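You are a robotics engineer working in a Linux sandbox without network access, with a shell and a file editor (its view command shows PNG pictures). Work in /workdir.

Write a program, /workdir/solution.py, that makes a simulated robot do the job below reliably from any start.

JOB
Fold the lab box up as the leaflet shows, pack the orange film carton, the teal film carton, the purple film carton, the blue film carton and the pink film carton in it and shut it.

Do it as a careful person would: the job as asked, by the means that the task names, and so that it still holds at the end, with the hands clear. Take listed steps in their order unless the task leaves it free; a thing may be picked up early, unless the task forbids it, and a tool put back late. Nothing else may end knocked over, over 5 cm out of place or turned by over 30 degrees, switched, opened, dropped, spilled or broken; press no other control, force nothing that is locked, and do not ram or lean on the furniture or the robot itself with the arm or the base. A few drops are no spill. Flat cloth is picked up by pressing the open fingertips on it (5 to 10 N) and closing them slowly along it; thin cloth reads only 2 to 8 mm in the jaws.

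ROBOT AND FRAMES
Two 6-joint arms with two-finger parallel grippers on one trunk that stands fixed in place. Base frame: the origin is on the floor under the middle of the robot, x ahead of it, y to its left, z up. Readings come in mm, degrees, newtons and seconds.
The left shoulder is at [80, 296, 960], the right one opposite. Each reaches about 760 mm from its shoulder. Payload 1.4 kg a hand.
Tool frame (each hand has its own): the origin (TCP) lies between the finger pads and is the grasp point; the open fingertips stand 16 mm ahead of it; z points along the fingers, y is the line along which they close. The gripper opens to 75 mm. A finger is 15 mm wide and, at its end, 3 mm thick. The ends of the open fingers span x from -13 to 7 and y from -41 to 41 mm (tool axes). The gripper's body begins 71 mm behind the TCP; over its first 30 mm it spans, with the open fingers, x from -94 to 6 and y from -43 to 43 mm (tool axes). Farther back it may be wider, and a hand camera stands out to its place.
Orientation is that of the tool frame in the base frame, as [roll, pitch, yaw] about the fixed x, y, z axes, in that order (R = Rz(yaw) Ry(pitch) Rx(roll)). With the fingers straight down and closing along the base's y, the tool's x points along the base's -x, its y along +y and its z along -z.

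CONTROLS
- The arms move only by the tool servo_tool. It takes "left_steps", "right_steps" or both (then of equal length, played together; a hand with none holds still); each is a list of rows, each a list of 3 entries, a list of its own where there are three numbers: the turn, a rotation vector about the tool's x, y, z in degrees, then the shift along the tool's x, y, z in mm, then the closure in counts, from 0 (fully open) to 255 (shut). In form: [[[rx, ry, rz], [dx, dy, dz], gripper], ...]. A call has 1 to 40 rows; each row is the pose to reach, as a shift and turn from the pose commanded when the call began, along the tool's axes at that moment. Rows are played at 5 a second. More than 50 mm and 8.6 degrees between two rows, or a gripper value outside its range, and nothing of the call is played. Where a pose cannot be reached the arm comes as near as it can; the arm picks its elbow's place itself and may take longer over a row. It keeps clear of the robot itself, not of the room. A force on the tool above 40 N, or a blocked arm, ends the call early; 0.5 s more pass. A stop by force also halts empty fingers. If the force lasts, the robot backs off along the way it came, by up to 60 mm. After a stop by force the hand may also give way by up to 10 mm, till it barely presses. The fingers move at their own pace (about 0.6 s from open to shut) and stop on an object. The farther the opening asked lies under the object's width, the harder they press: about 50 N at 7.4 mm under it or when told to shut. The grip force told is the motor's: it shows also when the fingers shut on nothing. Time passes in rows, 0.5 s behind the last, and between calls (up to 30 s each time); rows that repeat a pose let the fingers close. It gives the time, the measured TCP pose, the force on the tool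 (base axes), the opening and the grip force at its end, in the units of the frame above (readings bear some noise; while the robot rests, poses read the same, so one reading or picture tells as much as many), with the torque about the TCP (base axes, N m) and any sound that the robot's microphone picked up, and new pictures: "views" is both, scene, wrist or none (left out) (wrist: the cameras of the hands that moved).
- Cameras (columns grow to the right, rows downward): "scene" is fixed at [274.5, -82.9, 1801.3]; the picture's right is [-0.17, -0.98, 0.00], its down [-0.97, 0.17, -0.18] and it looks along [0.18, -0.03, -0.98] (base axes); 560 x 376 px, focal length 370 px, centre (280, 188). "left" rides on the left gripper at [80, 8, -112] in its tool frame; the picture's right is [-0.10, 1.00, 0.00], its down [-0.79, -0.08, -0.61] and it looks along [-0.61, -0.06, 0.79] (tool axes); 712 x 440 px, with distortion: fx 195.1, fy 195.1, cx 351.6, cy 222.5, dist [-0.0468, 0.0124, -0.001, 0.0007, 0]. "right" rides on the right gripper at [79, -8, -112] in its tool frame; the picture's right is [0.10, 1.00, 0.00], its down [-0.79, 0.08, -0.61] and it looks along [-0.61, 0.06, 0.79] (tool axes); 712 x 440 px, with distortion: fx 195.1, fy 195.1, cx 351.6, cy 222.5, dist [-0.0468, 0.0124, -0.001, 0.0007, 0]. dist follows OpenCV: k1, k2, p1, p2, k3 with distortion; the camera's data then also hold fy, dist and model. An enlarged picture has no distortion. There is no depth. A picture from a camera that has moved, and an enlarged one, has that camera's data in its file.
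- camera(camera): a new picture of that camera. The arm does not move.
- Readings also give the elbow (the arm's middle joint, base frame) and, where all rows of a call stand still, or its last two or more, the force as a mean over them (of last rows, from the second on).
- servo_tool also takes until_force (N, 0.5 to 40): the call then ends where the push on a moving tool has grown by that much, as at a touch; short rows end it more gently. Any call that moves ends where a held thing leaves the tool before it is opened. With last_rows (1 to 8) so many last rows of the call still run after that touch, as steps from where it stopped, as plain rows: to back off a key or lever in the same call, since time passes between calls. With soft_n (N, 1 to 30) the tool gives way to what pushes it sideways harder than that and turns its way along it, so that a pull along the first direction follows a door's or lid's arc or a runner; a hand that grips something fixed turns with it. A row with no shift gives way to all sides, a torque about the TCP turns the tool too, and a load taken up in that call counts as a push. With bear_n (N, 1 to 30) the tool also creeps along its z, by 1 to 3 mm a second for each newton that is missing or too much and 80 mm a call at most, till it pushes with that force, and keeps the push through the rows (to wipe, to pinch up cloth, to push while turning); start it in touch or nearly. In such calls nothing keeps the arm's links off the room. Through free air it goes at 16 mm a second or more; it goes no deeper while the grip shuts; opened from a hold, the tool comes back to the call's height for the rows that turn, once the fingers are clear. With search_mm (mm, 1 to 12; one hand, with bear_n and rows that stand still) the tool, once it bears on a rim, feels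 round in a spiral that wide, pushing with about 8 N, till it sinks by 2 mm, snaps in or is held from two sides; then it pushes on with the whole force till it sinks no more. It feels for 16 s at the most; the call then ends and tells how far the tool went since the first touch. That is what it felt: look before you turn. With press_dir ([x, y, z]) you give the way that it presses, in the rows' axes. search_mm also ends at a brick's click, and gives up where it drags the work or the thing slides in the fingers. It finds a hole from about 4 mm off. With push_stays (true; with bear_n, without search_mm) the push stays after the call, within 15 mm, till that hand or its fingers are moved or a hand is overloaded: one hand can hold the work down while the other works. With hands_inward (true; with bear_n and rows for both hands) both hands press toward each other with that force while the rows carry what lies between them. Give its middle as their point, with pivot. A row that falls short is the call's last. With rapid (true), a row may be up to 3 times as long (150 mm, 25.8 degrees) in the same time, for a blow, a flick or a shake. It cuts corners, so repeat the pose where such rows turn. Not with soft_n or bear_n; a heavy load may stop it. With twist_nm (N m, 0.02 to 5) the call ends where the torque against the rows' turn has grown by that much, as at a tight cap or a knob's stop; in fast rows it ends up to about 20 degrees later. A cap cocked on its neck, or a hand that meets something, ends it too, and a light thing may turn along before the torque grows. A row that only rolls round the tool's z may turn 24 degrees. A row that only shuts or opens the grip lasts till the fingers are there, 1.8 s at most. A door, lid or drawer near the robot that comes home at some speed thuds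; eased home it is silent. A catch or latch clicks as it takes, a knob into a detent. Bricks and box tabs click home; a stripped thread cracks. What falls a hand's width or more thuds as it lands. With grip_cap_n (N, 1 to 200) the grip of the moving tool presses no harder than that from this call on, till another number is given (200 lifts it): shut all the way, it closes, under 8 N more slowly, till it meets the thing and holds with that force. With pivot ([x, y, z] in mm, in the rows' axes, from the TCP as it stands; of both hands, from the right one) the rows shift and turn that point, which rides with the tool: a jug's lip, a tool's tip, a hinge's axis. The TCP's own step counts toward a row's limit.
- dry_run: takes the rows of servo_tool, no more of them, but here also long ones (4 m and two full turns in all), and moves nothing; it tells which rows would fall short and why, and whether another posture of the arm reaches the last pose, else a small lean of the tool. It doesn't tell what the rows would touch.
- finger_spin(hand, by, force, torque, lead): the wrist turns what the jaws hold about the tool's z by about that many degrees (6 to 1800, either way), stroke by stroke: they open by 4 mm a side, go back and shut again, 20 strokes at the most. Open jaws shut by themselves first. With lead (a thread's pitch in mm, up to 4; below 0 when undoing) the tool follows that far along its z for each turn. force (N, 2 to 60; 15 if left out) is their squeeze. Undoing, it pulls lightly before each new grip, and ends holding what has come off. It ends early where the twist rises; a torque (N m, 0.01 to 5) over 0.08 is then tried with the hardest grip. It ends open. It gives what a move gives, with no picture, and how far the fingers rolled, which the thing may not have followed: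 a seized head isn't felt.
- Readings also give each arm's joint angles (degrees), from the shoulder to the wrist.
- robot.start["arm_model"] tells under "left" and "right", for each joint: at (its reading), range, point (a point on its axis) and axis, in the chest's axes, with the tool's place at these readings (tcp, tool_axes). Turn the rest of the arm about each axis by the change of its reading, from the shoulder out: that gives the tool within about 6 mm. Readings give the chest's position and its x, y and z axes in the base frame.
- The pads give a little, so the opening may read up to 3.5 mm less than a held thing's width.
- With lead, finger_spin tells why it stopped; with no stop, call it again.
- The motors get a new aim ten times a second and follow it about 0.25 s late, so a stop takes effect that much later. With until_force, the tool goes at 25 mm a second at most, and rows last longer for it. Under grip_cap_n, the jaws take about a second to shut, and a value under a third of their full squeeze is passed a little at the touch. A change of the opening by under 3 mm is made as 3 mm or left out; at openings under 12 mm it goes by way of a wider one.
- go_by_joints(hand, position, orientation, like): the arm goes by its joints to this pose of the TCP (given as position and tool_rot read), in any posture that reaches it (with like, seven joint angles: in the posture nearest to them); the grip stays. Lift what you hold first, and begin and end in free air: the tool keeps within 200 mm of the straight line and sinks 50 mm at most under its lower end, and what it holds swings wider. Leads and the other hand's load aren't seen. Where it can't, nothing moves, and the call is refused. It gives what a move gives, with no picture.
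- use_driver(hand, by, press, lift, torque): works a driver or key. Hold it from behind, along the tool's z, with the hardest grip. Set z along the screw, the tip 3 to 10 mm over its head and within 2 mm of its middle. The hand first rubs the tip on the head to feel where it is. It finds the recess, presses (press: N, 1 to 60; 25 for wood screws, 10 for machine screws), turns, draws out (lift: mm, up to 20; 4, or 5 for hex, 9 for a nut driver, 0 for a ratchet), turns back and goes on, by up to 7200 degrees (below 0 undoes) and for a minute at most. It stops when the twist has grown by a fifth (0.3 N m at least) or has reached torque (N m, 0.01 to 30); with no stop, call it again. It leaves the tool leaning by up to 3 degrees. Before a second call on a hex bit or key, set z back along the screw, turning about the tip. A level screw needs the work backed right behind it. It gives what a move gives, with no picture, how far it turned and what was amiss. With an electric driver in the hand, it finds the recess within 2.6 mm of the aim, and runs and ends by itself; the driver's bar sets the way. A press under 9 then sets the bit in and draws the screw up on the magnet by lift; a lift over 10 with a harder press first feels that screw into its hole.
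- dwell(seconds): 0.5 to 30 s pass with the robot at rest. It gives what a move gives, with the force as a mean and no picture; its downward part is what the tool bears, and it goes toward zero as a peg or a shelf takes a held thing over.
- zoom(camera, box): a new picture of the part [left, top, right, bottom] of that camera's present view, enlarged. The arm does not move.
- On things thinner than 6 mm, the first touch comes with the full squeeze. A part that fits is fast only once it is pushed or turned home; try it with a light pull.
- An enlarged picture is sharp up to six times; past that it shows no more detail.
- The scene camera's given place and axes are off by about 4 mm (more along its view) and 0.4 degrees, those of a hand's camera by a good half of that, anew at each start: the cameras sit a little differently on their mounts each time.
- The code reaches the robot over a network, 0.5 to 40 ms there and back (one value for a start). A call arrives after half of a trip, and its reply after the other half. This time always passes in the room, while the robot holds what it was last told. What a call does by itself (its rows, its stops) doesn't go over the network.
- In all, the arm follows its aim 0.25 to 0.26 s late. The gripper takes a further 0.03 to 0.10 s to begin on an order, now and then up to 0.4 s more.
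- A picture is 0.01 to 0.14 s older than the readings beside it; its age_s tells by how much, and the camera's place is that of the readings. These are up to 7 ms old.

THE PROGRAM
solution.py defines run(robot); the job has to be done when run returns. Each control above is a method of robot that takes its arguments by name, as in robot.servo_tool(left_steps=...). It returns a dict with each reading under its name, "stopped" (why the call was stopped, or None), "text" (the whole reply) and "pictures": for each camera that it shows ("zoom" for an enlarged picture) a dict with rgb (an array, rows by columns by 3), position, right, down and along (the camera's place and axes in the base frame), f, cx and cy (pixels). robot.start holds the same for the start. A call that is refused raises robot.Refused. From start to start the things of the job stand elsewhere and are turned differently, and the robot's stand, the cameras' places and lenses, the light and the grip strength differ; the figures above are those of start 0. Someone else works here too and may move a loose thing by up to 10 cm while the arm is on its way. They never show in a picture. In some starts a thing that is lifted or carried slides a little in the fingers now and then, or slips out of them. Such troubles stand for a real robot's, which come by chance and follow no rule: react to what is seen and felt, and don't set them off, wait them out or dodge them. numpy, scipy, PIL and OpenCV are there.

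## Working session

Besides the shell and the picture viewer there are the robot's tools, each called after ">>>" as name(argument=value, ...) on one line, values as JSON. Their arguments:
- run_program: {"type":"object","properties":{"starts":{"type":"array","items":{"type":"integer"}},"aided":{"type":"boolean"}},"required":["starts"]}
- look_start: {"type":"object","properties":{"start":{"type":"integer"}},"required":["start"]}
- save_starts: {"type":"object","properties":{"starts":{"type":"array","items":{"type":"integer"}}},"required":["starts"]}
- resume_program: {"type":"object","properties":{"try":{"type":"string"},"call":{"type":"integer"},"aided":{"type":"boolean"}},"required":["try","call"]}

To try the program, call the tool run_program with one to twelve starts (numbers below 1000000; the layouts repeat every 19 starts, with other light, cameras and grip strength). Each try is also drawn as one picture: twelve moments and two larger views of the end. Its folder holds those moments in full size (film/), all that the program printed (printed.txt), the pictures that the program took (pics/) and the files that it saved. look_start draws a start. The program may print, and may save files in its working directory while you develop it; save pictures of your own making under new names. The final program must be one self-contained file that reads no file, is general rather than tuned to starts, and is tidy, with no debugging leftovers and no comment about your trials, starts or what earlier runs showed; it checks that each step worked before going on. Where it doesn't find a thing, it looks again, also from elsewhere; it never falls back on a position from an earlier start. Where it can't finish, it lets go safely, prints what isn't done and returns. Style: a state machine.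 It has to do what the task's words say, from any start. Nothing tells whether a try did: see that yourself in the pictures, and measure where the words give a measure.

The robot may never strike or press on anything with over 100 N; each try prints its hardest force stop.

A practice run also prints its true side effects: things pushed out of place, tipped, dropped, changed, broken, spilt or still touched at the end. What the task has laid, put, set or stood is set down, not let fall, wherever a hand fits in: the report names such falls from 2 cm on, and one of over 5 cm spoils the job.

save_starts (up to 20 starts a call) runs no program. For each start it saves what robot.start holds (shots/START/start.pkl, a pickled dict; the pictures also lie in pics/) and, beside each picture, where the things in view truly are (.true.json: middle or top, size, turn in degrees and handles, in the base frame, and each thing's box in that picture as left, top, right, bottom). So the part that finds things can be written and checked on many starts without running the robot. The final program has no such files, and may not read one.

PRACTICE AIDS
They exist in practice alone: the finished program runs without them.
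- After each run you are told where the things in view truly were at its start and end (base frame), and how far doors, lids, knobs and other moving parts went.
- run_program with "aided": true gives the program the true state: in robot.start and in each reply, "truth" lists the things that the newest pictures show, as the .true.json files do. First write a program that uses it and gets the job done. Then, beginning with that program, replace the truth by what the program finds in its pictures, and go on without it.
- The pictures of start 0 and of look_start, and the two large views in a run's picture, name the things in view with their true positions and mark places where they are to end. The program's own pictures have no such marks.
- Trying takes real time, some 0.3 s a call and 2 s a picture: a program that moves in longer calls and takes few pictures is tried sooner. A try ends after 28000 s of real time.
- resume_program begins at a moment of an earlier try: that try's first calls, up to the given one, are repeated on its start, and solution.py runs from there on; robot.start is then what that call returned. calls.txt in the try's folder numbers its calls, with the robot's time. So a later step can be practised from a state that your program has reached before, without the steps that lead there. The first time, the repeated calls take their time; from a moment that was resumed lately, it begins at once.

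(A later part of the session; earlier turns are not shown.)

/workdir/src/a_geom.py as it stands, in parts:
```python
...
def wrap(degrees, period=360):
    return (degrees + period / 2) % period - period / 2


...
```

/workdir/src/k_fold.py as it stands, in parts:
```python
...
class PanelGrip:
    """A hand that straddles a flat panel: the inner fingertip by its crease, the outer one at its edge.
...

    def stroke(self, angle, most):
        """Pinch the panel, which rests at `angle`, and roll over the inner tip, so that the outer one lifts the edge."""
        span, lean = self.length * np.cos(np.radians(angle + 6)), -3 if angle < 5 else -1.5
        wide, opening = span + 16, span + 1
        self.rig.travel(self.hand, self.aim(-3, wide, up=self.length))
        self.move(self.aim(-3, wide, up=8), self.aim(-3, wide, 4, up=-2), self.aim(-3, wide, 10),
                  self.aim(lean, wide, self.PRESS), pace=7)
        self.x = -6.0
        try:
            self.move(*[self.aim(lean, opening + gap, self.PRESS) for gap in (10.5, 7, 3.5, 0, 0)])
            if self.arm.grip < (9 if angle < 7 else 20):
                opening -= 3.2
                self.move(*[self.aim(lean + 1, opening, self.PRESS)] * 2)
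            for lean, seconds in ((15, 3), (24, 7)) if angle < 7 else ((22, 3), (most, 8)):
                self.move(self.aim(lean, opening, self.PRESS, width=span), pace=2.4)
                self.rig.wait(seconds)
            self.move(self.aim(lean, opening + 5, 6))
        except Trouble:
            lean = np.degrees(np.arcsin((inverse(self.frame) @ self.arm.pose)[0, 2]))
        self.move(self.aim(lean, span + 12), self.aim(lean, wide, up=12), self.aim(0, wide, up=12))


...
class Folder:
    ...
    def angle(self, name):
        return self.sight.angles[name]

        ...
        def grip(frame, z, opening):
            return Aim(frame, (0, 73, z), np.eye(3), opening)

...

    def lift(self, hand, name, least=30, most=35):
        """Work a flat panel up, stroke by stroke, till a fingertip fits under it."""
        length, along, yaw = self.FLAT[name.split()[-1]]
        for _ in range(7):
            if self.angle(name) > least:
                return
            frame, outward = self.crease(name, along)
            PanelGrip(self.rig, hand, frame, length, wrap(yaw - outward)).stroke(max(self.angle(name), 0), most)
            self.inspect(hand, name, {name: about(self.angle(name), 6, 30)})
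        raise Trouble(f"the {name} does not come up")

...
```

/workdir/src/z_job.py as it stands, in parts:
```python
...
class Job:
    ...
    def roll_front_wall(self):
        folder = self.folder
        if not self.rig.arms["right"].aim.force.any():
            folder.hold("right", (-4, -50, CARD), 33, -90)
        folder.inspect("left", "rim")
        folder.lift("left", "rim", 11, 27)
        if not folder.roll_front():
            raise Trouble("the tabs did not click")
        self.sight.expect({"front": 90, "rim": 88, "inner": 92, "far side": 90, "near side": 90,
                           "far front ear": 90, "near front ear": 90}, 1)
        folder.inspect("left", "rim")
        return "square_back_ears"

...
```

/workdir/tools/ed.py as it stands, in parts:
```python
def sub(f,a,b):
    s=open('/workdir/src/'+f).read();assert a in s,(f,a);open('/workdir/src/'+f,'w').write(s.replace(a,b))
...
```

```bash
cd /workdir && cat src/m_pack.py src/dev0.py src/dev1.py
```

```text
# ---------------------------------------------------------------- handling the cartons

ROBOT_FRONT = np.array([(x, y, z) for x in (130, 166) for y in range(-380, 381, 10) for z in (817, 841, 865)], float)
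# In the box, in the order of packing: where a carton is lowered, where it is slid to, and its yaw.
PLACES = {LONG: [((-30, -15), (-44, -33), 90), ((30, -15), (44, -33), 90), ((0, -15), (0, -33), 90)],
          SHORT: [((22, 31), (36, 31), 0), ((-37, 31), (-33, 31), 0)]}


def corners_of(name, T):
    return apply(T, CUBE * CARTONS[name][0])


def hand_fits(hand, T, opening, obstacles):
    """Whether the arm reaches a pose, and the hand is clear there of the table and of these points."""
    return (joints_for(hand, T)[1] > 3 and apply(T, [(112, -24, -100), (112, 24, -100)])[:, 2].min() > TABLE + 16
            and not any_inside(hand_solids(T, opening, True), obstacles))


class Grasp:
    """A way to hold a carton: the tool's pose in the carton's frame."""

    def __init__(self, size, hand, flip, pitch, lean, along, gap):
        self.hand, self.opening, self.exact = hand, size[1] + gap + abs(lean) / 3, lean == 0 and abs(pitch) <= 15 and along == 0
        depth = 17 if self.exact else size[2] * 0.7 - abs(lean) / 7
        turn = rot("z", flip) @ rot("x", lean) @ rot("y", -pitch)
        self.pose = Aim(np.eye(4), (along, 0, size[2] - depth + 5), turn, 0, (0, 0, 11)).pose
        self.cost = abs(pitch) + 3 * abs(lean) + 2 * abs(along) + 3 * (24 - gap)

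    def fits(self, T, obstacles, opening=None):
        tool = T @ self.pose
        return all(hand_fits(self.hand, U, opening or self.opening, obstacles)
                   for U in (tool, shift(0, 0, 30) @ tool, tool @ shift(0, 0, -36)))


GRASPS = {size: sorted((Grasp(size, *choice) for choice in product(
    HANDS, (0, 180), (0, 15, 28, 38, -15, -25), (0, 9, -9, 17, -17, 26, -26, 32, -32), (0, 16, -16), (24, 12))), key=lambda grasp: grasp.cost)
    for size in (LONG, SHORT)}


class Packer:
    SURVEY = (((340, 100, 1000), 8), ((400, 190, 980), 25), ((420, 60, 930), 25))   # places and pitches to look from

    def __init__(self, rig, sight):
        self.rig, self.sight = rig, sight
        self.cartons, self.packed, self.table = {}, [], None

    def camera_view(self, hand):
        arm = self.rig.arms[hand]
        return self.rig.picture(hand), arm.pose @ arm.mount

    def survey_aims(self, hand):
        return [Aim(np.eye(4), np.multiply(place, (1, SIDE[hand], 1)), tilt(hand, pitch=pitch), WIDEST)
                for place, pitch in self.SURVEY]

    def take_turn(self, hand):
        self.rig.rest(HANDS[hand == "left"], self.clear_height())

    def clear_height(self):
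        return max(edge_points(self.sight.state)[:, 2].max() - TABLE + 35, 90)

    def search(self, names):
        """Look all over the table for cartons."""
        views = []
        for hand in HANDS:
            self.take_turn(hand)
            for aim in self.survey_aims(hand):
                self.rig.travel(hand, aim, self.clear_height())
                views.append(self.camera_view(hand))
        for name in names:
            T = find_carton(views, name)
            if T is None:
                raise Trouble(f"the {name} carton is not to be seen")
            self.cartons[name] = T

    def obstacles(self, name, state=None):
        """Points on all that a hand must not touch while it works on this carton, with the box in that state."""
        state = self.sight.state if state is None else state
        top = np.array(list(product(np.linspace(-0.5, 0.5, 13), np.linspace(-0.5, 0.5, 6), [1])))
        lid = apply(panel_places(state)[PANEL_NAMES.index("lid")], list(product(range(-60, 61, 20), range(-250, -100, 20), [CARD])))
        return np.vstack([ROBOT_FRONT, self.table.obstacles, edge_points(state)[::2], lid,
                          *[apply(T, top * CARTONS[other][0]) for other, T in self.cartons.items() if other != name]])

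    def free_spots(self, name, barred, near):
        """Poses on the bare table, outside the barred cells and off the other cartons; the nearest first."""
        others = footprint([corners_of(other, T) for other, T in self.cartons.items() if other != name])
        free, spots = np.uint8(self.table.free & ~barred & ~widened(others, 14)), []
        for yaw in range(-90, 90, 15):
            shape = footprint([corners_of(name, pose(rot("z", yaw)))], np.full(2, -12 * CELL), (25, 25))
            room = cv2.erode(free, np.uint8(shape))[::3, ::3] > 0
            spots += [(x, y, yaw) for x, y, _ in GRID[::3, ::3][room]]
        return [on_table(*spot) for spot in sorted(spots, key=near)]

    def handy(self, name, open_box):
        """A test of whether a hand could take a carton from a pose into the box, once that is in this state."""
        size, obstacles = CARTONS[name][0], self.obstacles(name, open_box)
        inside = on_table(*open_box[PLACE]) @ pose(rot("z", PLACES[size][0][2]))
        grasps = [grasp for grasp in GRASPS[size] if grasp.exact and grasp.cost < 20
                  and joints_for(grasp.hand, inside @ grasp.pose)[1] > 3]
        return lambda T: any(grasp.fits(T, obstacles) for grasp in grasps)

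    def plan_move(self, name, barred, open_box):
        """A grasp, and a free spot that is handy for packing."""
        size, T, obstacles, handy = CARTONS[name][0], self.cartons[name], self.obstacles(name), self.handy(name, open_box)
        for grasp in islice((grasp for grasp in GRASPS[size] if grasp.fits(T, obstacles)), 8):
            x, y, _ = arm_base(grasp.hand)
            spots = self.free_spots(name, barred | (GRID[..., 1] * SIDE[grasp.hand] < -150),
                                    lambda spot: np.hypot(spot[0] - x, spot[1] - y) + 0.5 * np.hypot(*(spot[:2] - T[:2, 3])))
            for spot in spots[:400]:
                if grasp.fits(spot, obstacles, size[1] + 12) and handy(spot):
                    return grasp, spot
        return None

    def place_in_box(self, name):
        size = CARTONS[name][0]
        *places, yaw = PLACES[size][sum(CARTONS[other][0] == size for other in self.packed)]
        return [self.sight.box @ pose(rot("z", yaw), (*place, CARD)) for place in places]

    def plan_packing(self, name):
        """A grasp that also fits into the box, and the half turn that the carton is to get there."""
        size, obstacles, places = CARTONS[name][0], self.obstacles(name), self.place_in_box(name)
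        for grasp, turn in product(GRASPS[size], (pose(), pose(rot("z", 180)))):
            if (grasp.exact and grasp.fits(self.cartons[name], obstacles)
                    and grasp.fits(shift(0, 0, 25) @ places[0] @ turn, obstacles, size[1])
                    and all(joints_for(grasp.hand, place @ turn @ grasp.pose)[1] > 5 for place in places)):
                return grasp, turn
        return None

    def settle(self, hand, T, opening):
        """Move to a pose, and make up for what the readings then show to be missing."""
        arm, missing = self.rig.arms[hand], np.zeros(3)
        for _ in range(3):
            self.rig.move(hand, Aim.of(shift(*missing) @ T, opening), pace=10)
            error = apply(T, TIP) - apply(arm.pose, TIP)
            if np.linalg.norm(error[:2]) < 1.5:
                break
            missing += 0.8 * error
        return shift(missing[0], missing[1], 0)

    def pick(self, name, grasp):
        """Take a carton up. Returns its pose in the tool's frame, or None if it no longer lies as planned."""
        hand, arm, planned = grasp.hand, self.rig.arms[grasp.hand], self.cartons[name]
        self.take_turn(hand)
        self.rig.travel(hand, Aim.of(raised(hand, planned @ grasp.pose @ shift(0, 0, -50), 70), grasp.opening), self.clear_height())
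        seen = [(like, T) for like, T in sightings(*self.camera_view(hand), name)
                if like > 0.4 and np.linalg.norm((T - planned)[:3, 3]) < 130]
        if not seen:
            self.search([name])
            return None
        T = max(seen, key=lambda sighting: sighting[0])[1]
        T = self.cartons[name] = T if T[:3, 0] @ planned[:3, 0] > 0 else T @ pose(rot("z", 180))
        if np.linalg.norm((T - planned)[:3, 3]) > 10 or not grasp.fits(T, self.obstacles(name)):
            return None
        lead = self.settle(hand, T @ grasp.pose @ shift(0, 0, -36), grasp.opening)
        self.rig.move(hand, *[Aim.of(lead @ T @ grasp.pose, grasp.opening)] * 2, pace=6)
        log("   short", (apply(arm.pose, TIP) - apply(T @ grasp.pose, TIP)).round(), arm.force.round())
        if arm.pose[2, 3] - arm.aim.pose[2, 3] > 10:
            return None
        self.rig.set_jaws(hand, 0, rows=8, grip_cap_n=8)
        width = CARTONS[name][0][1]
        if not width - 5 < arm.opening < width + 9:
            self.rig.set_jaws(hand, grasp.opening, grip_cap_n=200)
            return None
        self.rig.move(hand, Aim.of(shift(0, 0, 30) @ arm.aim.pose, 0), Aim.of(raised(hand, arm.aim.pose, 70), 0), pace=10)
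        return self.in_hand(hand, name, inverse(grasp.pose))

    def in_hand(self, hand, name, held):
        """Measure how far a carton has slid along the fingers."""
        arm, picture = self.rig.arms[hand], self.rig.picture(hand)
        if arm.opening < 15:
            raise Trouble(f"the {name} carton slipped out")
        fits = [fit_carton(picture, arm.mount, name, reaches, lambda p: held @ shift(p[0], 0, 0), [(0.1,)])
                for _, reaches in colour_patches(picture, name)[-1:]]
        return next((T for like, T in fits if like > 0.5), held)

    def put(self, hand, name, held, lowered, final):
        """Lower a held carton, slide it to its final pose and let go. Returns False if it comes down on something."""
        arm, tool = self.rig.arms[hand], inverse(held)
        lead = self.settle(hand, shift(0, 0, 52 if lowered is not final else 30) @ lowered @ tool, 0)
        self.rig.move(hand, Aim.of(lead @ shift(0, 0, 4) @ lowered @ tool, 0), pace=6)
        if arm.pose[2, 3] - arm.aim.pose[2, 3] > 10:
            return False
        self.rig.move(hand, *[Aim.of(lead @ shift(0, 0, up) @ final @ tool, 0) for up in (3, -4, -4)], pace=4)
        self.rig.set_jaws(hand, arm.opening + 7, grip_cap_n=200)
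        self.rig.move(hand, Aim.of(shift(0, 0, 35) @ arm.aim.pose, arm.aim.opening), pace=7)
        self.cartons[name] = final
        return True

    def move(self, name, grasp, spot):
        held = self.pick(name, grasp)
        if held is not None:
            self.rig.travel(grasp.hand, Aim.of(raised(grasp.hand, spot @ inverse(held), 70), 0), self.clear_height())
            if not self.put(grasp.hand, name, held, spot, spot):
                raise Trouble(f"the {name} carton came down on something")

    def pack(self, name, grasp, turn):
        hand, held = grasp.hand, self.pick(name, grasp)
        if held is None:
            return
        for _ in range(3):
            self.rig.travel(hand, Aim.of(raised(hand, self.place_in_box(name)[0] @ turn @ inverse(held), 90), 0), self.clear_height())
            self.sight.look(hand)
            held = self.in_hand(hand, name, held)
            if self.put(hand, name, held, *[place @ turn for place in self.place_in_box(name)]):
                self.packed.append(name)
                return
        raise Trouble(f"the {name} carton does not go in")

import pickle, time, sys, os, traceback, copy
np.set_printoptions(precision=1,suppress=True,linewidth=200)
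LOG=open('log.txt','w');VERB=0;STOP=FROM=None;FATAL=True
def log(*a): print(*a,file=LOG,flush=True)
NAMES={'left side':'far side','right side':'near side','front wall':'front','wall top':'rim','inner wall':'inner','back wall':'back','lid flap':'flap','lid':'lid','left lid wing':'far wing','right lid wing':'near wing','left front ear':'far front ear','right front ear':'near front ear','left back ear':'far back ear','right back ear':'near back ear'}
def ab(n): return n if ' ' not in n else ''.join(w[0] for w in n.split()).upper()
class Spy:
    def __init__(s,robot): s.r=robot;s.start=robot.start;s.Refused=robot.Refused;s.n=0;s.t=0;s.ang={};s.things={};s.seen=[];s.G=np.eye(4);s.note(robot.start)
    def note(s,r):
        s.t=r.get('time_s',s.t)
        if r.get('truth'): s.seen=[NAMES[t['name'][8:]] for t in r['truth'] if t['name'][8:] in NAMES]
        for t in r.get('truth',[]):
            s.things[t['name']]=t
            if t['name'][8:] in NAMES: s.ang[NAMES[t['name'][8:]]]=t['now']
    def true(s,n):
        t=s.things.get(n if n=='lab box' else n+' film carton')
        return np.eye(4) if t is None else s.G@pose(rot('z',t['yaw']-180),t['centre'][:2]+[t['foot_top_z'][0]])
    def __getattr__(s,f):
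        def call(**k):
            r=getattr(s.r,f)(**k);s.n+=1;s.note(r)
            for l in r['text'].split('\n'):
                if not l.startswith(('stops so','time','left_','right_','chest','left joints','right joints')) and f not in('camera','zoom','dry_run'): log('  TEXT',s.n,l.replace('the commanded pose is now the measured one','CPM').replace(', approached as far as the arm can','')[:170],where())
            return r
        return call
def where(tb=None): return '>'.join(f.name for f in (tb or traceback.extract_stack()) if f.name not in('_run_module_as_main','_run_code','_run_module_code','run_path','run','<module>','move_together','play','call','w','where','<lambda>','main','move','dplay'))[-70:]
def brief(T,p=360): return np.r_[T[:3,3],wrap(yaw_of(T),p)].round().astype(int)
def wrapm(cls,name,after=None,before=None):
    f=getattr(cls,name)
    def w(self,*a,**k):
        if before: before(self,*a,**k)
        r=f(self,*a,**k)
        if after: after(self,r,*a,**k)
        return r
    setattr(cls,name,w)
def flat(o):
    if isinstance(o,(Job,Rig,Sight,Folder,Packer,Arm,Aim,TableMap)): return ('OBJ',type(o).__name__,{k:flat(v) for k,v in vars(o).items() if k not in('robot','last') and not(k in('rig','sight') and not isinstance(o,Job))})
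    return {k:flat(v) for k,v in o.items()} if isinstance(o,dict) else o
def unflat(o):
    if isinstance(o,tuple) and len(o)==3 and isinstance(o[0],str) and o[0]=='OBJ':
        c=globals()[o[1]];x=c.__new__(c);vars(x).update({k:unflat(v) for k,v in o[2].items()});return x
    return {k:unflat(v) for k,v in o.items()} if isinstance(o,dict) else o
def save(tag):
    pickle.dump((flat(JOB),{k:v for k,v in vars(S).items() if k not in('r','start','Refused')},tag),open('st_%d.pkl'%S.n,'wb'));tag and log('#',tag,S.n,'t=%d'%S.t)
def restore(f,robot):
    global S,JOB
    j,s,tag=pickle.load(open(f,'rb'));S=Spy(robot);vars(S).update(s);JOB=unflat(j);JOB.rig.robot=S
    for o in(JOB.sight,JOB.folder,JOB.packer): o.rig=JOB.rig
    JOB.folder.sight=JOB.packer.sight=JOB.sight;return tag
class Halt(Exception): pass
def overlay(view,state,k=2):
    im=cv2.resize(np.clip(255*(view.picture.rgb/np.percentile(view.picture.rgb,98))**.7,0,255).astype(np.uint8),None,fx=k,fy=k,interpolation=cv2.INTER_CUBIC)
    e=view.visible(state)
    if len(e[0]):
        u=view.locate(state,e[0])[1];g=view.strength(state,e,np.array([0.]))[:,0]
        for p,o,v in zip(u,e[1],g): cv2.circle(im,tuple(np.int32(((p+.5)*k-.5)*8)),7,((0,255,0) if o else (0,200,255)) if v>.4 else ((255,0,0) if o else (0,0,255)),-1,cv2.LINE_AA,3)
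    return im
def packpic(p): return {**vars(p),'rgb':cv2.imencode('.png',p.rgb.astype(np.uint8))[1]}
def loadpic(d): p=Picture.__new__(Picture);vars(p).update(d);p.rgb=np.float32(cv2.imdecode(p.rgb,1));return p
def load_look(f):
    import types
    d=pickle.load(open(f,'rb'))
    return BoxView(loadpic(d['p']),d['hand'],{h:types.SimpleNamespace(joints=q,opening=o,mount=d['mount']) for h,(q,o) in d['postures'].items()}),d
def instrument():
    pre={}
    def b(self,hand,*a,**k): pre.update(prior=self.state.copy(),cov=self.covariance.copy(),old=dict(self.postures),args=(a,k))
    def a(self,ok,hand,loose=None,*a,**k):
        view,state=self.last;loose=loose or {}
        pickle.dump(dict(pre,pic=0,p=packpic(view.picture),hand=hand,mount=view.mount,postures=view.postures,state=state,ang=dict(S.ang),seen=S.seen,things=S.things,G=S.G,where=where()),open('look_%d.pkl'%S.n,'wb'))
        g,n=view.agreement(state);d=brief(inverse(S.true('lab box'))@on_table(*state[PLACE]))[[0,1,3]]*bool(S.things)
        bad=['%s %.0f/%s'%(ab(k),state[ANGLE[k]],'%.0f'%S.ang[k] if k in S.seen else '?') for k in PANELS if k in loose or k in S.seen and abs(state[ANGLE[k]]-S.ang[k])>6 and k not in('rim','inner')]
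        if VERB or bad or g<.7 or not ok or (abs(d).max()>6 and 'survey' not in where()): log('  look',S.n,hand[0],'' if ok else 'NO','%.2f'%g,n,d if abs(d).max()>3 else '',*bad)
    wrapm(Sight,'look',a,b)
    def enter(name):
        def f(self):
            if name=='clear_space' and S.things and np.allclose(S.G,np.eye(4)): S.G=self.sight.box@inverse(S.true('lab box'))
            save(name)
            if name==STOP: raise Halt
        return f
    for n in 'clear_space place_blank lift_sides fold_sides fold_ears roll_front_wall square_back_ears crease_lid raise_back_wall pack shut'.split(): wrapm(Job,n,None,enter(n))
    def tr(self):
        e=sys.exc_info()[1];log('TROUBLE',S.n,e,where(traceback.extract_tb(e.__traceback__)) if e else '')
        if FATAL: raise Halt
    wrapm(Job,'withdraw',None,tr)
    wrapm(Folder,'inspect',lambda s,*a,**k:('slide' in where() or 'carry' in where()) and log('  at',brief(s.sight.box)[[0,1,3]]))
    wrapm(Folder,'lay_over',None,lambda s,n,t:log(' lay',ab(n),round(t)))
    wrapm(Folder,'swing_ear',None,lambda s,n,t:log(' ear',ab(n),round(t)))
    wrapm(Packer,'pick',lambda s,r,n,g:log('  ->',r is not None,'%.1f'%s.rig.arms[g.hand].opening,s.rig.arms[g.hand].grip),lambda s,n,g:log(' pick',S.n,n,g.hand[0],'cost',g.cost,brief(s.cartons[n])))
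    def put(s,r,h,n,held,lo,fin):
        if S.things: S.camera(camera=h)
        log('  put',S.n,r,brief(fin),brief(inverse(fin)@S.true(n),180) if S.things else '')
    wrapm(Packer,'put',put)
    def ih(s,r,h,n,held):
        a=s.rig.arms[h];pickle.dump(dict(p=packpic(pre['pic']),mount=a.mount,name=n,held=held,tool=a.pose,true=S.true(n),t=S.things.get(n+' film carton'),opening=a.opening),open('hand_%d.pkl'%S.n,'wb'))
        D=inverse(held)@r;log('  held',S.n,D[:3,3],turn_of(D[:3,:3]).round(),*((brief(inverse(a.pose@r)@S.true(n),180),S.things[n+' film carton']['tilt']) if S.things else ()))
    wrapm(Rig,'picture',lambda s,r,c:pre.update(pic=r));wrapm(Packer,'in_hand',ih)
def run(robot):
    global S,JOB
    import glob;instrument()
    try:
        if not FROM: S=Spy(robot);JOB=Job(S);JOB.run()
        else:
            f='/workdir/runs/%s/st_%s.pkl'%tuple(FROM.split('@'));tag=restore(f,robot);JOB.rig.wait(.5);go(tag)
    except Halt: pass
    except Exception as e: log('CRASH',repr(e)[:300],[(f.name,f.lineno) for f in traceback.extract_tb(e.__traceback__)][1:])
    if S.things: S.camera(camera='scene')
    log('END',S.n,'t=%d'%S.t,*['%s %.0f'%(ab(k),v) for k,v in S.ang.items() if abs(v)>2])
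def go(tag): JOB.run(tag)
_S=pickle.load(open('/workdir/view/col.pkl','rb'))[0];_S[1]=(0,-44,0,-110,27);_S[:,4]=np.maximum(_S[:,4],2)
_I=_S[:,0].astype(int);_d=np.flatnonzero(_I==1);_J=np.r_[_I,_I[_d]+1];_X=_S[np.r_[np.arange(len(_I)),_d],1:]
def spheres(h,T,o):
    q=joints_for(h,T)[0];_,P,X=chain(h,q);s=SIDE[h]
    F=[T@np.diag([1,s,1,1.])]+[T@shift(0,k*o/2,0)@np.diag([1,k,1,1.]) for k in(1,-1)]
    z=T[:3,2];x=X[4]*-s;F.append(pose(np.c_[x,np.cross(z,x),z],P[4]))
    z=unit(P[4]-P[3]);F.append(pose(np.c_[x,np.cross(z,x),z],P[4]))
    z=unit(P[3]-P[2]);y=X[3];F.append(pose(np.c_[np.cross(y,z),y,z],P[3]));F=np.array(F)[_J]
    return np.einsum('kij,kj->ki',F[:,:3,:3],_X[:,:3])+F[:,:3,3]
def gap(a,b): return (np.linalg.norm(a[...,:,None,:]-b[...,None,:,:],axis=-1)-_X[:,3][:,None]-_X[:,3]).min()
def bodygap(a):
    k=_J<5;a=a[k];r=_X[k,3]
    return min((np.hypot(np.maximum(a[:,0]-163,0),np.maximum(abs(a[:,2]-841)-21,0))-r).min(),(np.hypot(a[:,0]-60,abs(a[:,1])-300)-60-r)[_J[k]<3].min())
def loaded(h,T,F,at=(0,0,16)):
    q=joints_for(h,T)[0];U,pts,axs=chain(h,q);return forward(h,q+np.degrees(np.cross(axs,apply(U,at)-pts)@np.array(F)/1000/STIFFNESS))
def lowgap(a): return (a[:,2]-_X[:,3]-740)[(_J==0)|(_J>2)].min()

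def check(B,L,R):
    """L,R: lists of (T in box frame, opening, force in box frame)"""
    out=[];S={}
    for h,P in zip(HANDS,(L,R)):
        Ts=[(U,o) for T,o,F in P for U in (B@T,loaded(h,B@T,B[:3,:3]@np.array(F,float)))]
        S[h]=np.array([spheres(h,U,o) for U,o in Ts])
        out+=[h[0],round(min(joints_for(h,U)[1] for U,o in Ts)),round(min(bodygap(a) for a in S[h])),round(min(lowgap(a) for a in S[h][::2]))]
    return out+['gap',round(gap(S['left'][:,None],S['right'][None]))]
_play=Rig.play
def dplay(self,rows,options):
    worst={}
    for row in rows[::2]+rows[-1:]:
        for k in (0,1):
            Ts={h:((row[h][0] if k else row[h][1].pose),row[h][1].opening) if h in row else ((a.command if k else a.pose),a.opening) for h,a in self.arms.items()}
            Sp={h:spheres(h,*Ts[h]) for h in HANDS}
            v={'gap':gap(*Sp.values())-8,'body':min(bodygap(Sp[h]) for h in row)-5,'joint':min(joints_for(h,Ts[h][0])[1] for h in row)-2,'low':99 if k else min(lowgap(Sp[h]) for h in row)-15}
            for n in v: worst[n]=min(worst.get(n,99),v[n])
    bad={n:round(v) for n,v in worst.items() if v<0}
    if bad: log('  TIGHT',S.n+1,bad,where())
    return _play(self,rows,options)
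Rig.play=dplay
def trace(fn,names,hands='l',cam='left'):
    """log after each move inside function fn"""
    def a(rig,r,*a,**k):
        w=where()
        if not any(f in w for f in fn.split()) or 'travel' in w: return
        S.camera(camera=cam);B=inverse(S.true('lab box'));o=[]
        for h in HANDS:
            if h[0] in hands: m=rig.arms[h];o+=[h[0],apply(B@m.aim.pose,m.aim.at).round().astype(int),apply(B@m.pose,m.aim.at).round().astype(int),'o%.0f'%m.opening,m.force.round().astype(int)]
        save(None);log('  ',S.n,[round(S.ang[n]) if n in S.seen else None for n in names],*o,brief(S.true('lab box'))[[0,1,3]])
    wrapm(Rig,'move_together',a)
```

```bash
cd /workdir && cat src/a_geom.py src/b_model.py; cat tools/ed.py
```

```text
from itertools import islice, product

import numpy as np
import cv2
from scipy.ndimage import binary_opening
from scipy.optimize import least_squares
from scipy.spatial import ConvexHull
from scipy.spatial.transform import Rotation

TABLE = 740.0
HANDS = ("left", "right")
SIDE = {"left": 1, "right": -1}


# ---------------------------------------------------------------- poses and arm kinematics

def rot(axis, degrees):
    c, s = np.cos(np.radians(degrees)), np.sin(np.radians(degrees))
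    return np.array({"x": [[1, 0, 0], [0, c, -s], [0, s, c]],
                     "y": [[c, 0, s], [0, 1, 0], [-s, 0, c]],
                     "z": [[c, -s, 0], [s, c, 0], [0, 0, 1]]}[axis], float)


def pose(rotation=np.eye(3), position=(0, 0, 0)):
    T = np.eye(4)
    T[:3, :3], T[:3, 3] = rotation, position
    return T


def shift(x, y, z):
    return pose(position=(x, y, z))


def inverse(T):
    return pose(T[:3, :3].T, -T[:3, :3].T @ T[:3, 3])


def apply(T, points):
    return np.asarray(points, float) @ T[:3, :3].T + T[:3, 3]


def turn_of(rotation):
    """Rotation vector in degrees."""
    return Rotation.from_matrix(rotation).as_rotvec(degrees=True)


def turned(vector):
    return cv2.Rodrigues(np.radians(np.asarray(vector, float)))[0]


def blend(A, B, s):
    rotation = A[:3, :3] @ turned(s * turn_of(A[:3, :3].T @ B[:3, :3]))
    return pose(rotation, (1 - s) * A[:3, 3] + s * B[:3, 3])


def unit(v):
    v = np.asarray(v, float)
    return v / np.linalg.norm(v, axis=-1, keepdims=True)


def wrap(degrees, period=360):
    return (degrees + period / 2) % period - period / 2


def yaw_of(T):
    return np.degrees(np.arctan2(T[1, 0], T[0, 0]))


DOWN = np.diag([-1.0, 1.0, -1.0])
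SHOULDER, UPPER_ARM, FOREARM, ELBOW_SET, WRIST, HAND, FINGER_SET = 20, 264, 245, 60, 74.2, 166.1, 44
JOINT_RANGE = np.array([[-148, 173], [-88, 118], [2, 175], [-88, 88], [2, 178], [-118, 118]], float)


def arm_base(hand):
    return np.array([60.0, 300.0 * SIDE[hand], 960.0])


def chain(hand, q):
    """The tool's pose, and a point and the axis of each joint."""
    s = SIDE[hand]
    links = [("z", -s, q[0], (SHOULDER, 0, 0)), ("y", 1, q[1], (0, 0, UPPER_ARM)),
             ("y", 1, q[2], (-ELBOW_SET, 0, FOREARM)), ("y", 1, q[3], (0, 0, WRIST)),
             ("x", -s, q[4] - 90, (0, 0, 0)), ("z", -s, q[5], (FINGER_SET, 0, HAND))]
    R, p, points, axes = np.eye(3), arm_base(hand), [], []
    for axis, sign, angle, link in links:
        points.append(p)
        axes.append(sign * R[:, "xyz".index(axis)])
        R = R @ rot(axis, sign * angle)
        p = p + R @ link
    return pose(R, p), np.array(points), np.array(axes)


def forward(hand, q):
    return chain(hand, q)[0]


def droop(hand, q):
    """Degrees by which each joint gives under the arm's weight, unseen by its motor."""
    T, points, axes = chain(hand, q)
    return -np.cross(axes, (T[:3, 3] + points[4]) / 2 - points)[:, 2] / 300 * (0, 0.7, 0.5, 1.3, 1.0, 0)


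def joints_for(hand, T):
    """Joint angles for a tool pose, and the margin in degrees to the nearest limit."""
    s = SIDE[hand]
    wrist = apply(T, (-FINGER_SET, 0, -HAND)) - arm_base(hand)
    heading = np.degrees(np.arctan2(wrist[1], wrist[0]))
    M = rot("z", -heading) @ T[:3, :3]
    pitch = np.arctan2(M[0, 2], M[2, 2])
    lean = np.degrees(-np.arcsin(np.clip(M[1, 2], -1, 1)))
    roll = np.degrees(np.arctan2(M[1, 0], M[1, 1]))
    out = np.hypot(wrist[0], wrist[1]) - SHOULDER - WRIST * np.sin(pitch)
    up = wrist[2] - WRIST * np.cos(pitch)
    fore = np.hypot(FOREARM, ELBOW_SET)
    cosine = (out ** 2 + up ** 2 - UPPER_ARM ** 2 - fore ** 2) / (2 * UPPER_ARM * fore)
    bend = np.arccos(np.clip(cosine, -1, 1))
    q2 = np.arctan2(out, up) - np.arctan2(fore * np.sin(bend), UPPER_ARM + fore * np.cos(bend))
    q3 = bend + np.arctan2(ELBOW_SET, FOREARM)
    q = np.array([-s * heading, np.degrees(q2), np.degrees(q3), wrap(np.degrees(pitch - q2 - q3)),
                  90 - s * lean, -s * roll])
    stretch = np.degrees(bend) - 12 - 200 * max(cosine - 1, 0)
    return q, min((q - JOINT_RANGE[:, 0]).min(), (JOINT_RANGE[:, 1] - q).min(), stretch)


# ---------------------------------------------------------------- the box
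# Box frame: origin on the table under the middle of the floor panel, y towards the front wall,
# z up. "far" is the +x side, "near" the -x side. Outlines are those of the flat blank.

CARD = 3.0
HALF_X, HALF_Y, WALL = 81.5, 76.5, 48.0
EAR_Y = 73.2


def mirrored(points):
    return [(-x, y) for x, y in points[::-1]]


def symmetric(points):
    return points + mirrored(points)


def build_panels():
    """name: (parent, point on the crease, crease direction, outline)"""
    inner = [(78, 131.6), (75.3, 176.8), (62.7, 176.8), (59.6, 179.8), (29.4, 179.8), (26.7, 176.8)]
    panels = {
        "floor": (None, (0, 0), (1, 0), symmetric([(81.5, -76.5), (81.5, 76.5)])),
        "front": ("floor", (0, 76.5), (1, 0), symmetric([(82.7, 76.5), (82.7, 124.6)])),
        "rim": ("front", (0, 124.6), (1, 0), symmetric([(78.3, 124.6), (78, 131.6)])),
        "inner": ("rim", (0, 131.6), (1, 0), symmetric(inner)),
        "back": ("floor", (0, -76.5), (-1, 0), symmetric([(81.3, -124.3), (81.3, -76.5)])),
        "lid": ("back", (0, -124.3), (-1, 0), symmetric([(77.3, -267.6), (77.3, -124.3)])),
        "flap": ("lid", (0, -267.6), (-1, 0), symmetric([(59.8, -306.7), (71.6, -267.6)])),
    }
    side = [(81.5, -73.2), (129.2, -73.2), (129.2, 73.2), (81.5, 73.2)]
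    front_ear = [(85, 73.2), (127.1, 73.2), (127.1, 113), (117, 132.5), (85, 132.5)]
    back_ear = [(85, -128.1), (117, -128.1), (127.1, -108.6), (127.1, -73.2), (85, -73.2)]
    wing = [(77.3, -260.3), (116.4, -244.5), (116.4, -174.8), (108.7, -159), (101, -147),
            (91.2, -136.7), (85, -132.5), (77.3, -131)]
    for name, s in (("far", 1), ("near", -1)):
        for part, parent, point, axis, outline in (
                ("side", "floor", (s * 81.5, 0), (0, -s), side),
                ("front ear", name + " side", (0, 73.2), (1, 0), front_ear),
                ("back ear", name + " side", (0, -73.2), (-1, 0), back_ear),
                ("wing", "lid", (s * 77.3, 0), (0, -s), wing)):
            panels[f"{name} {part}"] = (parent, point, axis, outline if s > 0 else mirrored(outline))
    return panels


PANELS = build_panels()
SLOTS = [[(x, 67.5), (x, 72.2), (x + 36.5, 72.2), (x + 36.5, 67.5)] for x in (-63, 26.5)]


def panel_poses(angles):
    """For each panel, the map from the flat blank to the box folded by these crease angles."""
    poses = {None: np.eye(4)}
    for name, (parent, point, axis, _) in PANELS.items():
        R, p = turned(np.array([*axis, 0]) * angles.get(name, 0.0)), np.array([*point, CARD / 2])
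        poses[name] = poses[parent] @ pose(R, p - R @ p)
    return poses


def outline_edges():
    """Samples along the edges of all panels: point, direction, panel, and the crease it lies on (-1 if cut)."""
    rows = []

    def add(a, b, z, panel, crease):
        a, b = np.array([*a, z], float), np.array([*b, z], float)
        count = int(np.linalg.norm(b - a) / 5 - 0.3)
        rows.extend((a + (b - a) * (k + 1) / (count + 1), unit(b - a), panel, crease) for k in range(count))

    for panel, (name, (_, _, _, outline)) in enumerate(PANELS.items()):
        for i, (a, b) in enumerate(zip(outline, outline[1:] + outline[:1])):
            creases = [k for k, (other, (parent, point, axis, _)) in enumerate(PANELS.items())
                       if parent and name in (other, parent)
                       and np.allclose(np.subtract([a, b], point) @ (axis[1], axis[0]), 0)]
            for z in (0, CARD):
                add(a, b, z, panel, creases[0] if creases else -1)
    for slot in SLOTS:
        for i in (1, 3):
            add(slot[i], slot[(i + 1) % 4], CARD, 0, -1)
    return tuple(np.array(column) for column in zip(*rows))


def solid(points, grow=0.0):
    """The planes that bound the convex hull of points, repeated to a fixed number."""
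    planes = np.unique(ConvexHull(points).equations.round(4), axis=0) - (0, 0, 0, grow)
    return np.resize(planes, (12, 4))


def first_hit(solids, eye, points):
    """How far along each ray from the eye it meets a solid: 1 is at the point, infinity nowhere."""
    planes = np.float32(solids).transpose(1, 0, 2)
    away = (planes[..., :3] @ np.float32(eye) + planes[..., 3])[..., None]
    rate = planes[..., :3] @ np.float32(points - eye).T + np.float32(1e-9)
    at = -away / rate
    enter, leave = np.where(rate < 0, at, 0).max(0), np.where(rate > 0, at, np.inf).min(0)
    return np.where((enter < leave) & (enter > 0), enter, np.inf).min(0)


PANEL_NAMES = list(PANELS)
EDGE_POINT, EDGE_DIRECTION, EDGE_PANEL, EDGE_CREASE = outline_edges()
PANEL_SOLIDS = np.array([solid([(x, y, z) for x, y in p[3] for z in (0, CARD)], -0.25) for p in PANELS.values()])


def carried_by(name):
    """The panels that turn with a crease."""
    return [name] + [n for child, p in PANELS.items() if p[0] == name for n in carried_by(child)]


CARRIES = np.array([[panel in carried_by(crease) for panel in PANELS] for crease in PANELS])


# ---------------------------------------------------------------- the hand's shape

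FINGER = [(x, y, z) for xs, thick, z in (((7, -8), 3.5, 16), ((9, -45), 19, -21), ((10, -94), 32, -66))
          for x in xs for y in (0, thick)]
FINGER_SOLID = solid(FINGER, 2)
PALM_SOLID = solid([(x, y, z) for x in (-94, 14) for y in (-56, 56) for z in (-58, -200)])
CAMERA_SOLID = solid([(x, y, z) for x in (0, 112) for y in (-24, 24) for z in (-100, -145)])


def any_inside(solids, points, margin=0.0):
    return ((solids[..., :3] @ points.T + solids[..., 3:]).max(1) < margin).any()


def hand_solids(T, opening, with_camera):
    fingers = [FINGER_SOLID @ np.diag([1, s, 1, 1]) @ shift(0, -s * opening / 2, 0) for s in (1, -1)]
    return np.array(fingers + [PALM_SOLID] + [CAMERA_SOLID] * with_camera) @ inverse(T)
def sub(f,a,b):
    s=open('/workdir/src/'+f).read();assert a in s,(f,a);open('/workdir/src/'+f,'w').write(s.replace(a,b))
def cut(f,a,z,b):
    s=open('/workdir/src/'+f).read();i=s.index(a);j=s.index(z,i+1) if z else len(s);open('/workdir/src/'+f,'w').write(s[:i]+b+s[j:])
```

```bash
cd /workdir && ./mk '' x2 && cat runs/082_start5/log.txt | tail -30
```

```text
   502 [66, 55, 44, None, 90, 88, 90] l [-33  19  62] [-34  26  55] o69 [ 4 -2 -3] [387  42   1]
   504 [57, 16, 96, None, 90, 87, 90] l [-33  45  62] [-34  54  52] o50 [ 4 -1  0] [387  42   1]
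   506 [50, 16, 106, None, 90, 87, 90] l [-32  48  54] [-35  61  42] o48 [-4  2  6] [387  42   2]
   508 [59, 15, 107, None, 91, 134, 113] l [-32  47  36] [-35  55  38] o48 [-4  6 13] [387  42   2]
   510 [63, 19, 101, None, 92, 141, 90] l [-33  51  22] [-36  57  32] o49 [-4  6 12] [387  42   1]
   512 [63, 20, 100, None, 92, 141, 90] l [-33  59  20] [-36  61  32] o49 [ 2  0 14] [387  42   1]
   514 [63, 21, 100, None, 92, 141, 90] l [-33  74  25] [-35  73  33] o49 [ 5 -3  3] [387  42   1]
   516 [62, 25, 96, None, 92, 141, 90] l [-33  74  25] [-36  72  32] o50 [ 3  1 10] [387  42   1]
   518 [62, 25, 96, None, 92, 141, 90] l [-33  74  22] [-36  73  32] o50 [ 2  2 19] [387  42   1]
   520 [62, 26, 95, None, 92, 141, 90] l [-33  74  22] [-36  72  31] o50 [ 1  2 25] [387  42   1]
   522 [62, 26, 95, None, 92, 141, 90] l [-33  74  22] [-39  74  29] o50 [ 1  3 32] [387  42   1]
   524 [63, 22, 98, None, 92, 141, 90] l [-33  74  25] [-35  73  33] o49 [-1  3  1] [387  42   1]
   526 [65, 29, 60, None, 92, 88, 90] l [-33  19  28] [-35  27  32] o66 [1 2 2] [387  42   1]
   528 [66, 29, 60, None, 92, 88, 90] l [-33  19  62] [-34  26  56] o69 [ 4 -2 -2] [387  42   1]
   530 [59, 8, 89, None, 92, 87, 90] l [-33  45  62] [-35  53  52] o50 [ 3 -2  1] [387  42   1]
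   532 [38, 29, 95, None, 92, 86, 90] l [-32  48  54] [-35  67  34] o49 [-1  2  2] [387  42   2]
   534 [45, 26, 99, None, 92, 111, 99] l [-32  47  36] [-35  64  31] o49 [-3  6 10] [387  42   2]
   536 [54, 27, 96, None, 92, 126, 104] l [-32  51  22] [-35  64  27] o49 [-2  4 10] [387  42   2]
   538 [54, 30, 93, None, 92, 125, 103] l [-33  59  20] [-36  68  28] o49 [ 1  1 11] [387  42   1]
   540 [53, 30, 92, None, 92, 110, 96] l [-32  74  25] [-35  80  29] o49 [ 4 -1  2] [387  42   2]
   542 [53, 33, 90, None, 92, 109, 96] l [-33  74  25] [-37  79  28] o49 [1 1 5] [387  42   1]
   544 [53, 34, 89, None, 92, 108, 96] l [-32  74  22] [-35  80  27] o49 [ 1  2 15] [387  42   2]
  TEXT 545 stopped in row 4 (left hand): the held thing left the tool; CPM go>roll_front_wall>roll_front>go
   547 [51, 37, 60, None, 91, 86, 88] l [-32  74  22] [-36  87   5] o36 [0 2 3] [387  42   2]
   549 [50, 37, 60, None, 91, 86, 88] l [-32  74  22] [-36  87   4] o36 [-1  3  7] [387  42   2]
  TEXT 550 stopped in row 8 (left hand): the held thing left the tool; CPM go>roll_front_wall>roll_front>go
   552 [71, 17, 32, None, 89, 88, 88] l [-32  74  25] [-35  80  23] o21 [-1  1 -4] [387  42   2]
   554 [62, 27, 47, None, 89, 87, 88] l [-32  74  25] [-34  77  24] o40 [ 1  0 -2] [387  42   2]
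TROUBLE 554 the tabs did not click roll_front_wall
END 555 t=1121 front 62 rim 27 inner 47 FFE 87 FS 88 NFE 88 NS 89 FBE 82 NBE 84
```

>>> resume_program(try="082_start5", call=380, aided=true)

```text
start 5: the program ran to its end; ended at 1069 s after 138 calls; force stops 0; side effects: lab box is still touched; picture: runs/084_start5/film.png
truly, at the start (base frame, mm): lab box middle [328.0, 95.0, 741.0], turned 176.0 degrees; orange film carton middle [562.0, 38.0, 754.0], turned 94.0 degrees; lab box inside top [328.0, 93.0, 743.0], turned 176.0 degrees; teal film carton middle [519.0, -58.0, 754.0], turned 64.0 degrees; purple film carton middle [525.0, 155.0, 754.0], turned 114.0 degrees; blue film carton middle [514.0, -151.0, 758.0], turned -91.0 degrees; pink film carton middle [354.0, -290.0, 758.0], turned -5.0 degrees; lab box front wall middle [336.0, 196.0, 741.0], turned to -0.0 degrees (shut 90.0, open 0.0); lab box wall top middle [338.0, 223.0, 741.0], turned to -0.0 degrees (shut 90.0, open 0.0); lab box inner wall middle [340.0, 250.0, 741.0], turned to 0.0 degrees (shut 90.0, open 0.0); lab box left front ear middle [441.0, 190.0, 741.0], turned to -0.0 degrees (shut 90.0, open 0.0); lab box left side middle [434.0, 87.0, 741.0], turned to -0.0 degrees (shut 90.0, open 0.0); lab box right front ear middle [230.0, 205.0, 741.0], turned to -0.0 degrees (shut 90.0, open 0.0); lab box right side middle [223.0, 103.0, 741.0], turned to -0.0 degrees (shut 90.0, open 0.0); lab box lid flap middle [307.0, -191.0, 741.0], turned to 0.0 degrees (shut 90.0, open 0.0); lab box lid middle [314.0, -101.0, 741.0], turned to 0.0 degrees (shut 90.0, open 0.0)
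truly, at the end (base frame, mm): lab box middle [394.0, 48.0, 741.0], turned -178.0 degrees; orange film carton middle [459.0, 291.0, 754.0], turned -89.0 degrees; lab box inside top [394.0, 46.0, 743.0], turned -178.0 degrees; purple film carton middle [541.0, 154.0, 754.0], turned -89.0 degrees; blue film carton middle [497.0, -311.0, 758.0], turned 92.0 degrees; pink film carton middle [556.0, -285.0, 758.0], turned -88.0 degrees; lab box back wall middle [398.0, -53.0, 741.0], turned to 0.0 degrees (shut 90.0, open 0.0); lab box right back ear middle [339.0, -31.0, 769.0], turned to 84.1 degrees (shut 90.0, open 0.0); lab box left back ear middle [453.0, -27.0, 766.0], turned to 82.3 degrees (shut 90.0, open 0.0); lab box inner wall middle [388.0, 202.0, 745.0], turned to -1.2 degrees (shut 90.0, open 0.0); lab box right side middle [309.0, 44.0, 765.0], turned to 81.3 degrees (shut 90.0, open 0.0); lab box wall top middle [389.0, 176.0, 742.0], turned to 6.9 degrees (shut 90.0, open 0.0); lab box left side middle [476.0, 51.0, 766.0], turned to 89.1 degrees (shut 90.0, open 0.0); lab box left front ear middle [444.0, 125.0, 766.0], turned to 85.6 degrees (shut 90.0, open 0.0); lab box front wall middle [390.0, 148.0, 741.0], turned to -0.0 degrees (shut 90.0, open 0.0); lab box lid middle [402.0, -149.0, 742.0], turned to -0.0 degrees (shut 90.0, open 0.0)
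truly, parts that move: lab box front wall turns from 90 (shut) to 0 (open) degrees: -0 at the start, -0.1 to 0.7 on the way, -0 at the end; lab box wall top turns from 90 (shut) to 0 (open) degrees: -0 at the start, -0 to 21.1 on the way, 6.9 at the end; lab box inner wall turns from 90 (shut) to 0 (open) degrees: 0 at the start, -1.3 to 14.9 on the way, -1.2 at the end; lab box left front ear turns from 90 (shut) to 0 (open) degrees: -0 at the start, -0 to 85.8 on the way, 85.6 at the end; lab box left side turns from 90 (shut) to 0 (open) degrees: -0 at the start, -0 to 89.2 on the way, 89.1 at the end; lab box right front ear turns from 90 (shut) to 0 (open) degrees: -0 at the start, -0 to 90.2 on the way, 90.1 at the end; lab box right side turns from 90 (shut) to 0 (open) degrees: -0 at the start, -0 to 81.3 on the way, 81.3 at the end; lab box lid flap turns from 90 (shut) to 0 (open) degrees: 0 at the start, 0 to 0 on the way, 0 at the end
```

```bash
cd /workdir && ./lg
```

```text
== runs/084_start5
# roll_front_wall 381 t=834
0+-0 o68.1 F1 y122| 0+-0 o54.0 F3 y121| 1+1 o51.4 F10 y123| 10+10 o50.7 F7 y120| 15+14 o50.3 F5 y118|
  look 403 l  1.00 150  rim 2/1
1+-0 o67.7 F0 y122| 1+-0 o53.3 F3 y122| 1+0 o52.9 F15 y123| 10+10 o52.2 F12 y120| 15+15 o51.4 F9 y118|
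  look 422 l  1.00 148  rim 2/1
1+-0 o67.7 F0 y121| 1+-0 o52.9 F4 y122| 1+0 o52.5 F16 y123| 10+10 o52.2 F12 y120| 15+15 o51.4 F9 y118|
  look 441 l  1.00 147  rim 2/1
1+-0 o67.3 F0 y121| 1+-0 o53.3 F0 y122| 1+0 o52.5 F16 y123| 10+10 o51.8 F12 y121| 15+15 o51.1 F9 y119|
  look 460 l  1.00 144  rim 2/1
1+-0 o67.3 F0 y122| 1+-0 o53.6 F5 y122| 1+1 o51.4 F10 y124| 10+10 o50.7 F7 y121| 15+14 o50.3 F4 y119|
  look 479 l  1.00 146  rim 3/2
2+-1 o67.7 F0 y121| 2+-1 o53.3 F3 y122| 3+-1 o52.9 F20 y123| 12+8 o50.7 F8 y121| 16+13 o50.3 F6 y120|
  look 498 l  1.00 144  rim 4/4
4+-1 o66.6 F0 y122| 4+-1 o52.9 F3 y121| 6+0 o52.5 F15 y123| 15+11 o51.4 F11 y119| 21+14 o51.1 F8 y118|
  look 517 l  1.00 143  rim 7/7
TROUBLE 517 the rim does not come up roll_front_wall>lift
END 518 t=1068 rim 7 FFE 86 FS 89 NFE 90 NS 81 FBE 82 NBE 84
```

```bash
cd /workdir && cat > /tmp/e.py <<'E'
import sys;sys.path.insert(0,'tools')
from ed import *
f='k_fold.py'
sub(f,'''    def stroke(self, angle, most):
        """Pinch the panel, which rests at `angle`, and roll over the inner tip, so that the outer one lifts the edge."""''',
'''    def stroke(self, angle, most):
        """Pinch the panel, which rests at `angle`, and roll over the inner tip to a lean of `most`,
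        so that the outer one lifts the edge."""''')
sub(f,'((15, 3), (24, 7)) if angle < 7 else ((22, 3), (most, 8)):','((0.62 * most, 3), (most, 8)):')
sub(f,'''    def lift(self, hand, name, least=30, most=35):
        """Work a flat panel up, stroke by stroke, till a fingertip fits under it."""''','''    def lift(self, hand, name, least=30, first=24):
        """Work a flat panel up, stroke by stroke, till a fingertip fits under it."""''')
sub(f,'''            PanelGrip(self.rig, hand, frame, length, wrap(yaw - outward)).stroke(max(self.angle(name), 0), most)''',
'''            grip, angle = PanelGrip(self.rig, hand, frame, length, wrap(yaw - outward)), max(self.angle(name), 0)
            grip.stroke(angle, first if angle < 7 else 35)''')
sub('z_job.py','folder.lift("left", "rim", 11, 27)','folder.lift("left", "rim", 9, 35)')
E
python3 /tmp/e.py && ./mk '' x2
```

```text
(no output)
```

>>> resume_program(try="082_start5", call=380, aided=true)

```text
start 5: the program ran to its end; ended at 973 s after 78 calls; force stops 0; side effects: lab box is still touched; lab box inner is still touched; picture: runs/085_start5/film.png
truly, at the start (base frame, mm): lab box middle [328.0, 95.0, 741.0], turned 176.0 degrees; orange film carton middle [562.0, 38.0, 754.0], turned 94.0 degrees; lab box inside top [328.0, 93.0, 743.0], turned 176.0 degrees; teal film carton middle [519.0, -58.0, 754.0], turned 64.0 degrees; purple film carton middle [525.0, 155.0, 754.0], turned 114.0 degrees; blue film carton middle [514.0, -151.0, 758.0], turned -91.0 degrees; pink film carton middle [354.0, -290.0, 758.0], turned -5.0 degrees; lab box front wall middle [336.0, 196.0, 741.0], turned to -0.0 degrees (shut 90.0, open 0.0); lab box wall top middle [338.0, 223.0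, 741.0], turned to -0.0 degrees (shut 90.0, open 0.0); lab box inner wall middle [340.0, 250.0, 741.0], turned to 0.0 degrees (shut 90.0, open 0.0); lab box left front ear middle [441.0, 190.0, 741.0], turned to -0.0 degrees (shut 90.0, open 0.0); lab box left side middle [434.0, 87.0, 741.0], turned to -0.0 degrees (shut 90.0, open 0.0); lab box right front ear middle [230.0, 205.0, 741.0], turned to -0.0 degrees (shut 90.0, open 0.0); lab box right side middle [223.0, 103.0, 741.0], turned to -0.0 degrees (shut 90.0, open 0.0); lab box lid flap middle [307.0, -191.0, 741.0], turned to 0.0 degrees (shut 90.0, open 0.0); lab box lid middle [314.0, -101.0, 741.0], turned to 0.0 degrees (shut 90.0, open 0.0)
truly, at the end (base frame, mm): lab box middle [395.0, 47.0, 741.0], turned -178.0 degrees; orange film carton middle [459.0, 291.0, 754.0], turned -89.0 degrees; lab box inside top [395.0, 45.0, 743.0], turned -178.0 degrees; teal film carton middle [422.0, -317.0, 754.0], turned 45.0 degrees; purple film carton middle [541.0, 154.0, 754.0], turned -89.0 degrees; blue film carton middle [497.0, -311.0, 758.0], turned 92.0 degrees; pink film carton middle [556.0, -285.0, 758.0], turned -88.0 degrees; lab box right front ear middle [339.0, 118.0, 767.0], turned to 89.3 degrees (shut 90.0, open 0.0); lab box inner wall middle [393.0, 107.0, 775.0], turned to 99.7 degrees (shut 90.0, open 0.0); lab box front wall middle [392.0, 125.0, 766.0], turned to 87.0 degrees (shut 90.0, open 0.0); lab box wall top middle [392.0, 124.0, 792.0], turned to 46.3 degrees (shut 90.0, open 0.0); lab box back wall middle [399.0, -54.0, 741.0], turned to 0.0 degrees (shut 90.0, open 0.0); lab box right back ear middle [343.0, -31.0, 766.0], turned to 84.1 degrees (shut 90.0, open 0.0);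 lab box left back ear middle [454.0, -27.0, 766.0], turned to 82.3 degrees (shut 90.0, open 0.0); lab box right side middle [313.0, 43.0, 766.0], turned to 88.0 degrees (shut 90.0, open 0.0); lab box left front ear middle [445.0, 123.0, 767.0], turned to 89.3 degrees (shut 90.0, open 0.0)
truly, parts that move: lab box front wall turns from 90 (shut) to 0 (open) degrees: -0 at the start, -0.1 to 91.3 on the way, 87 at the end; lab box wall top turns from 90 (shut) to 0 (open) degrees: -0 at the start, -0 to 60.2 on the way, 46.3 at the end; lab box inner wall turns from 90 (shut) to 0 (open) degrees: 0 at the start, 0 to 121.3 on the way, 99.7 at the end; lab box left front ear turns from 90 (shut) to 0 (open) degrees: -0 at the start, -0 to 113.8 on the way, 89.3 at the end; lab box left side turns from 90 (shut) to 0 (open) degrees: -0 at the start, -0 to 89.2 on the way, 87.7 at the end; lab box right front ear turns from 90 (shut) to 0 (open) degrees: -0 at the start, -0 to 97.4 on the way, 89.3 at the end; lab box right side turns from 90 (shut) to 0 (open) degrees: -0 at the start, -0 to 88 on the way, 88 at the end; lab box lid flap turns from 90 (shut) to 0 (open) degrees: 0 at the start, 0 to 0 on the way, 0 at the end
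```

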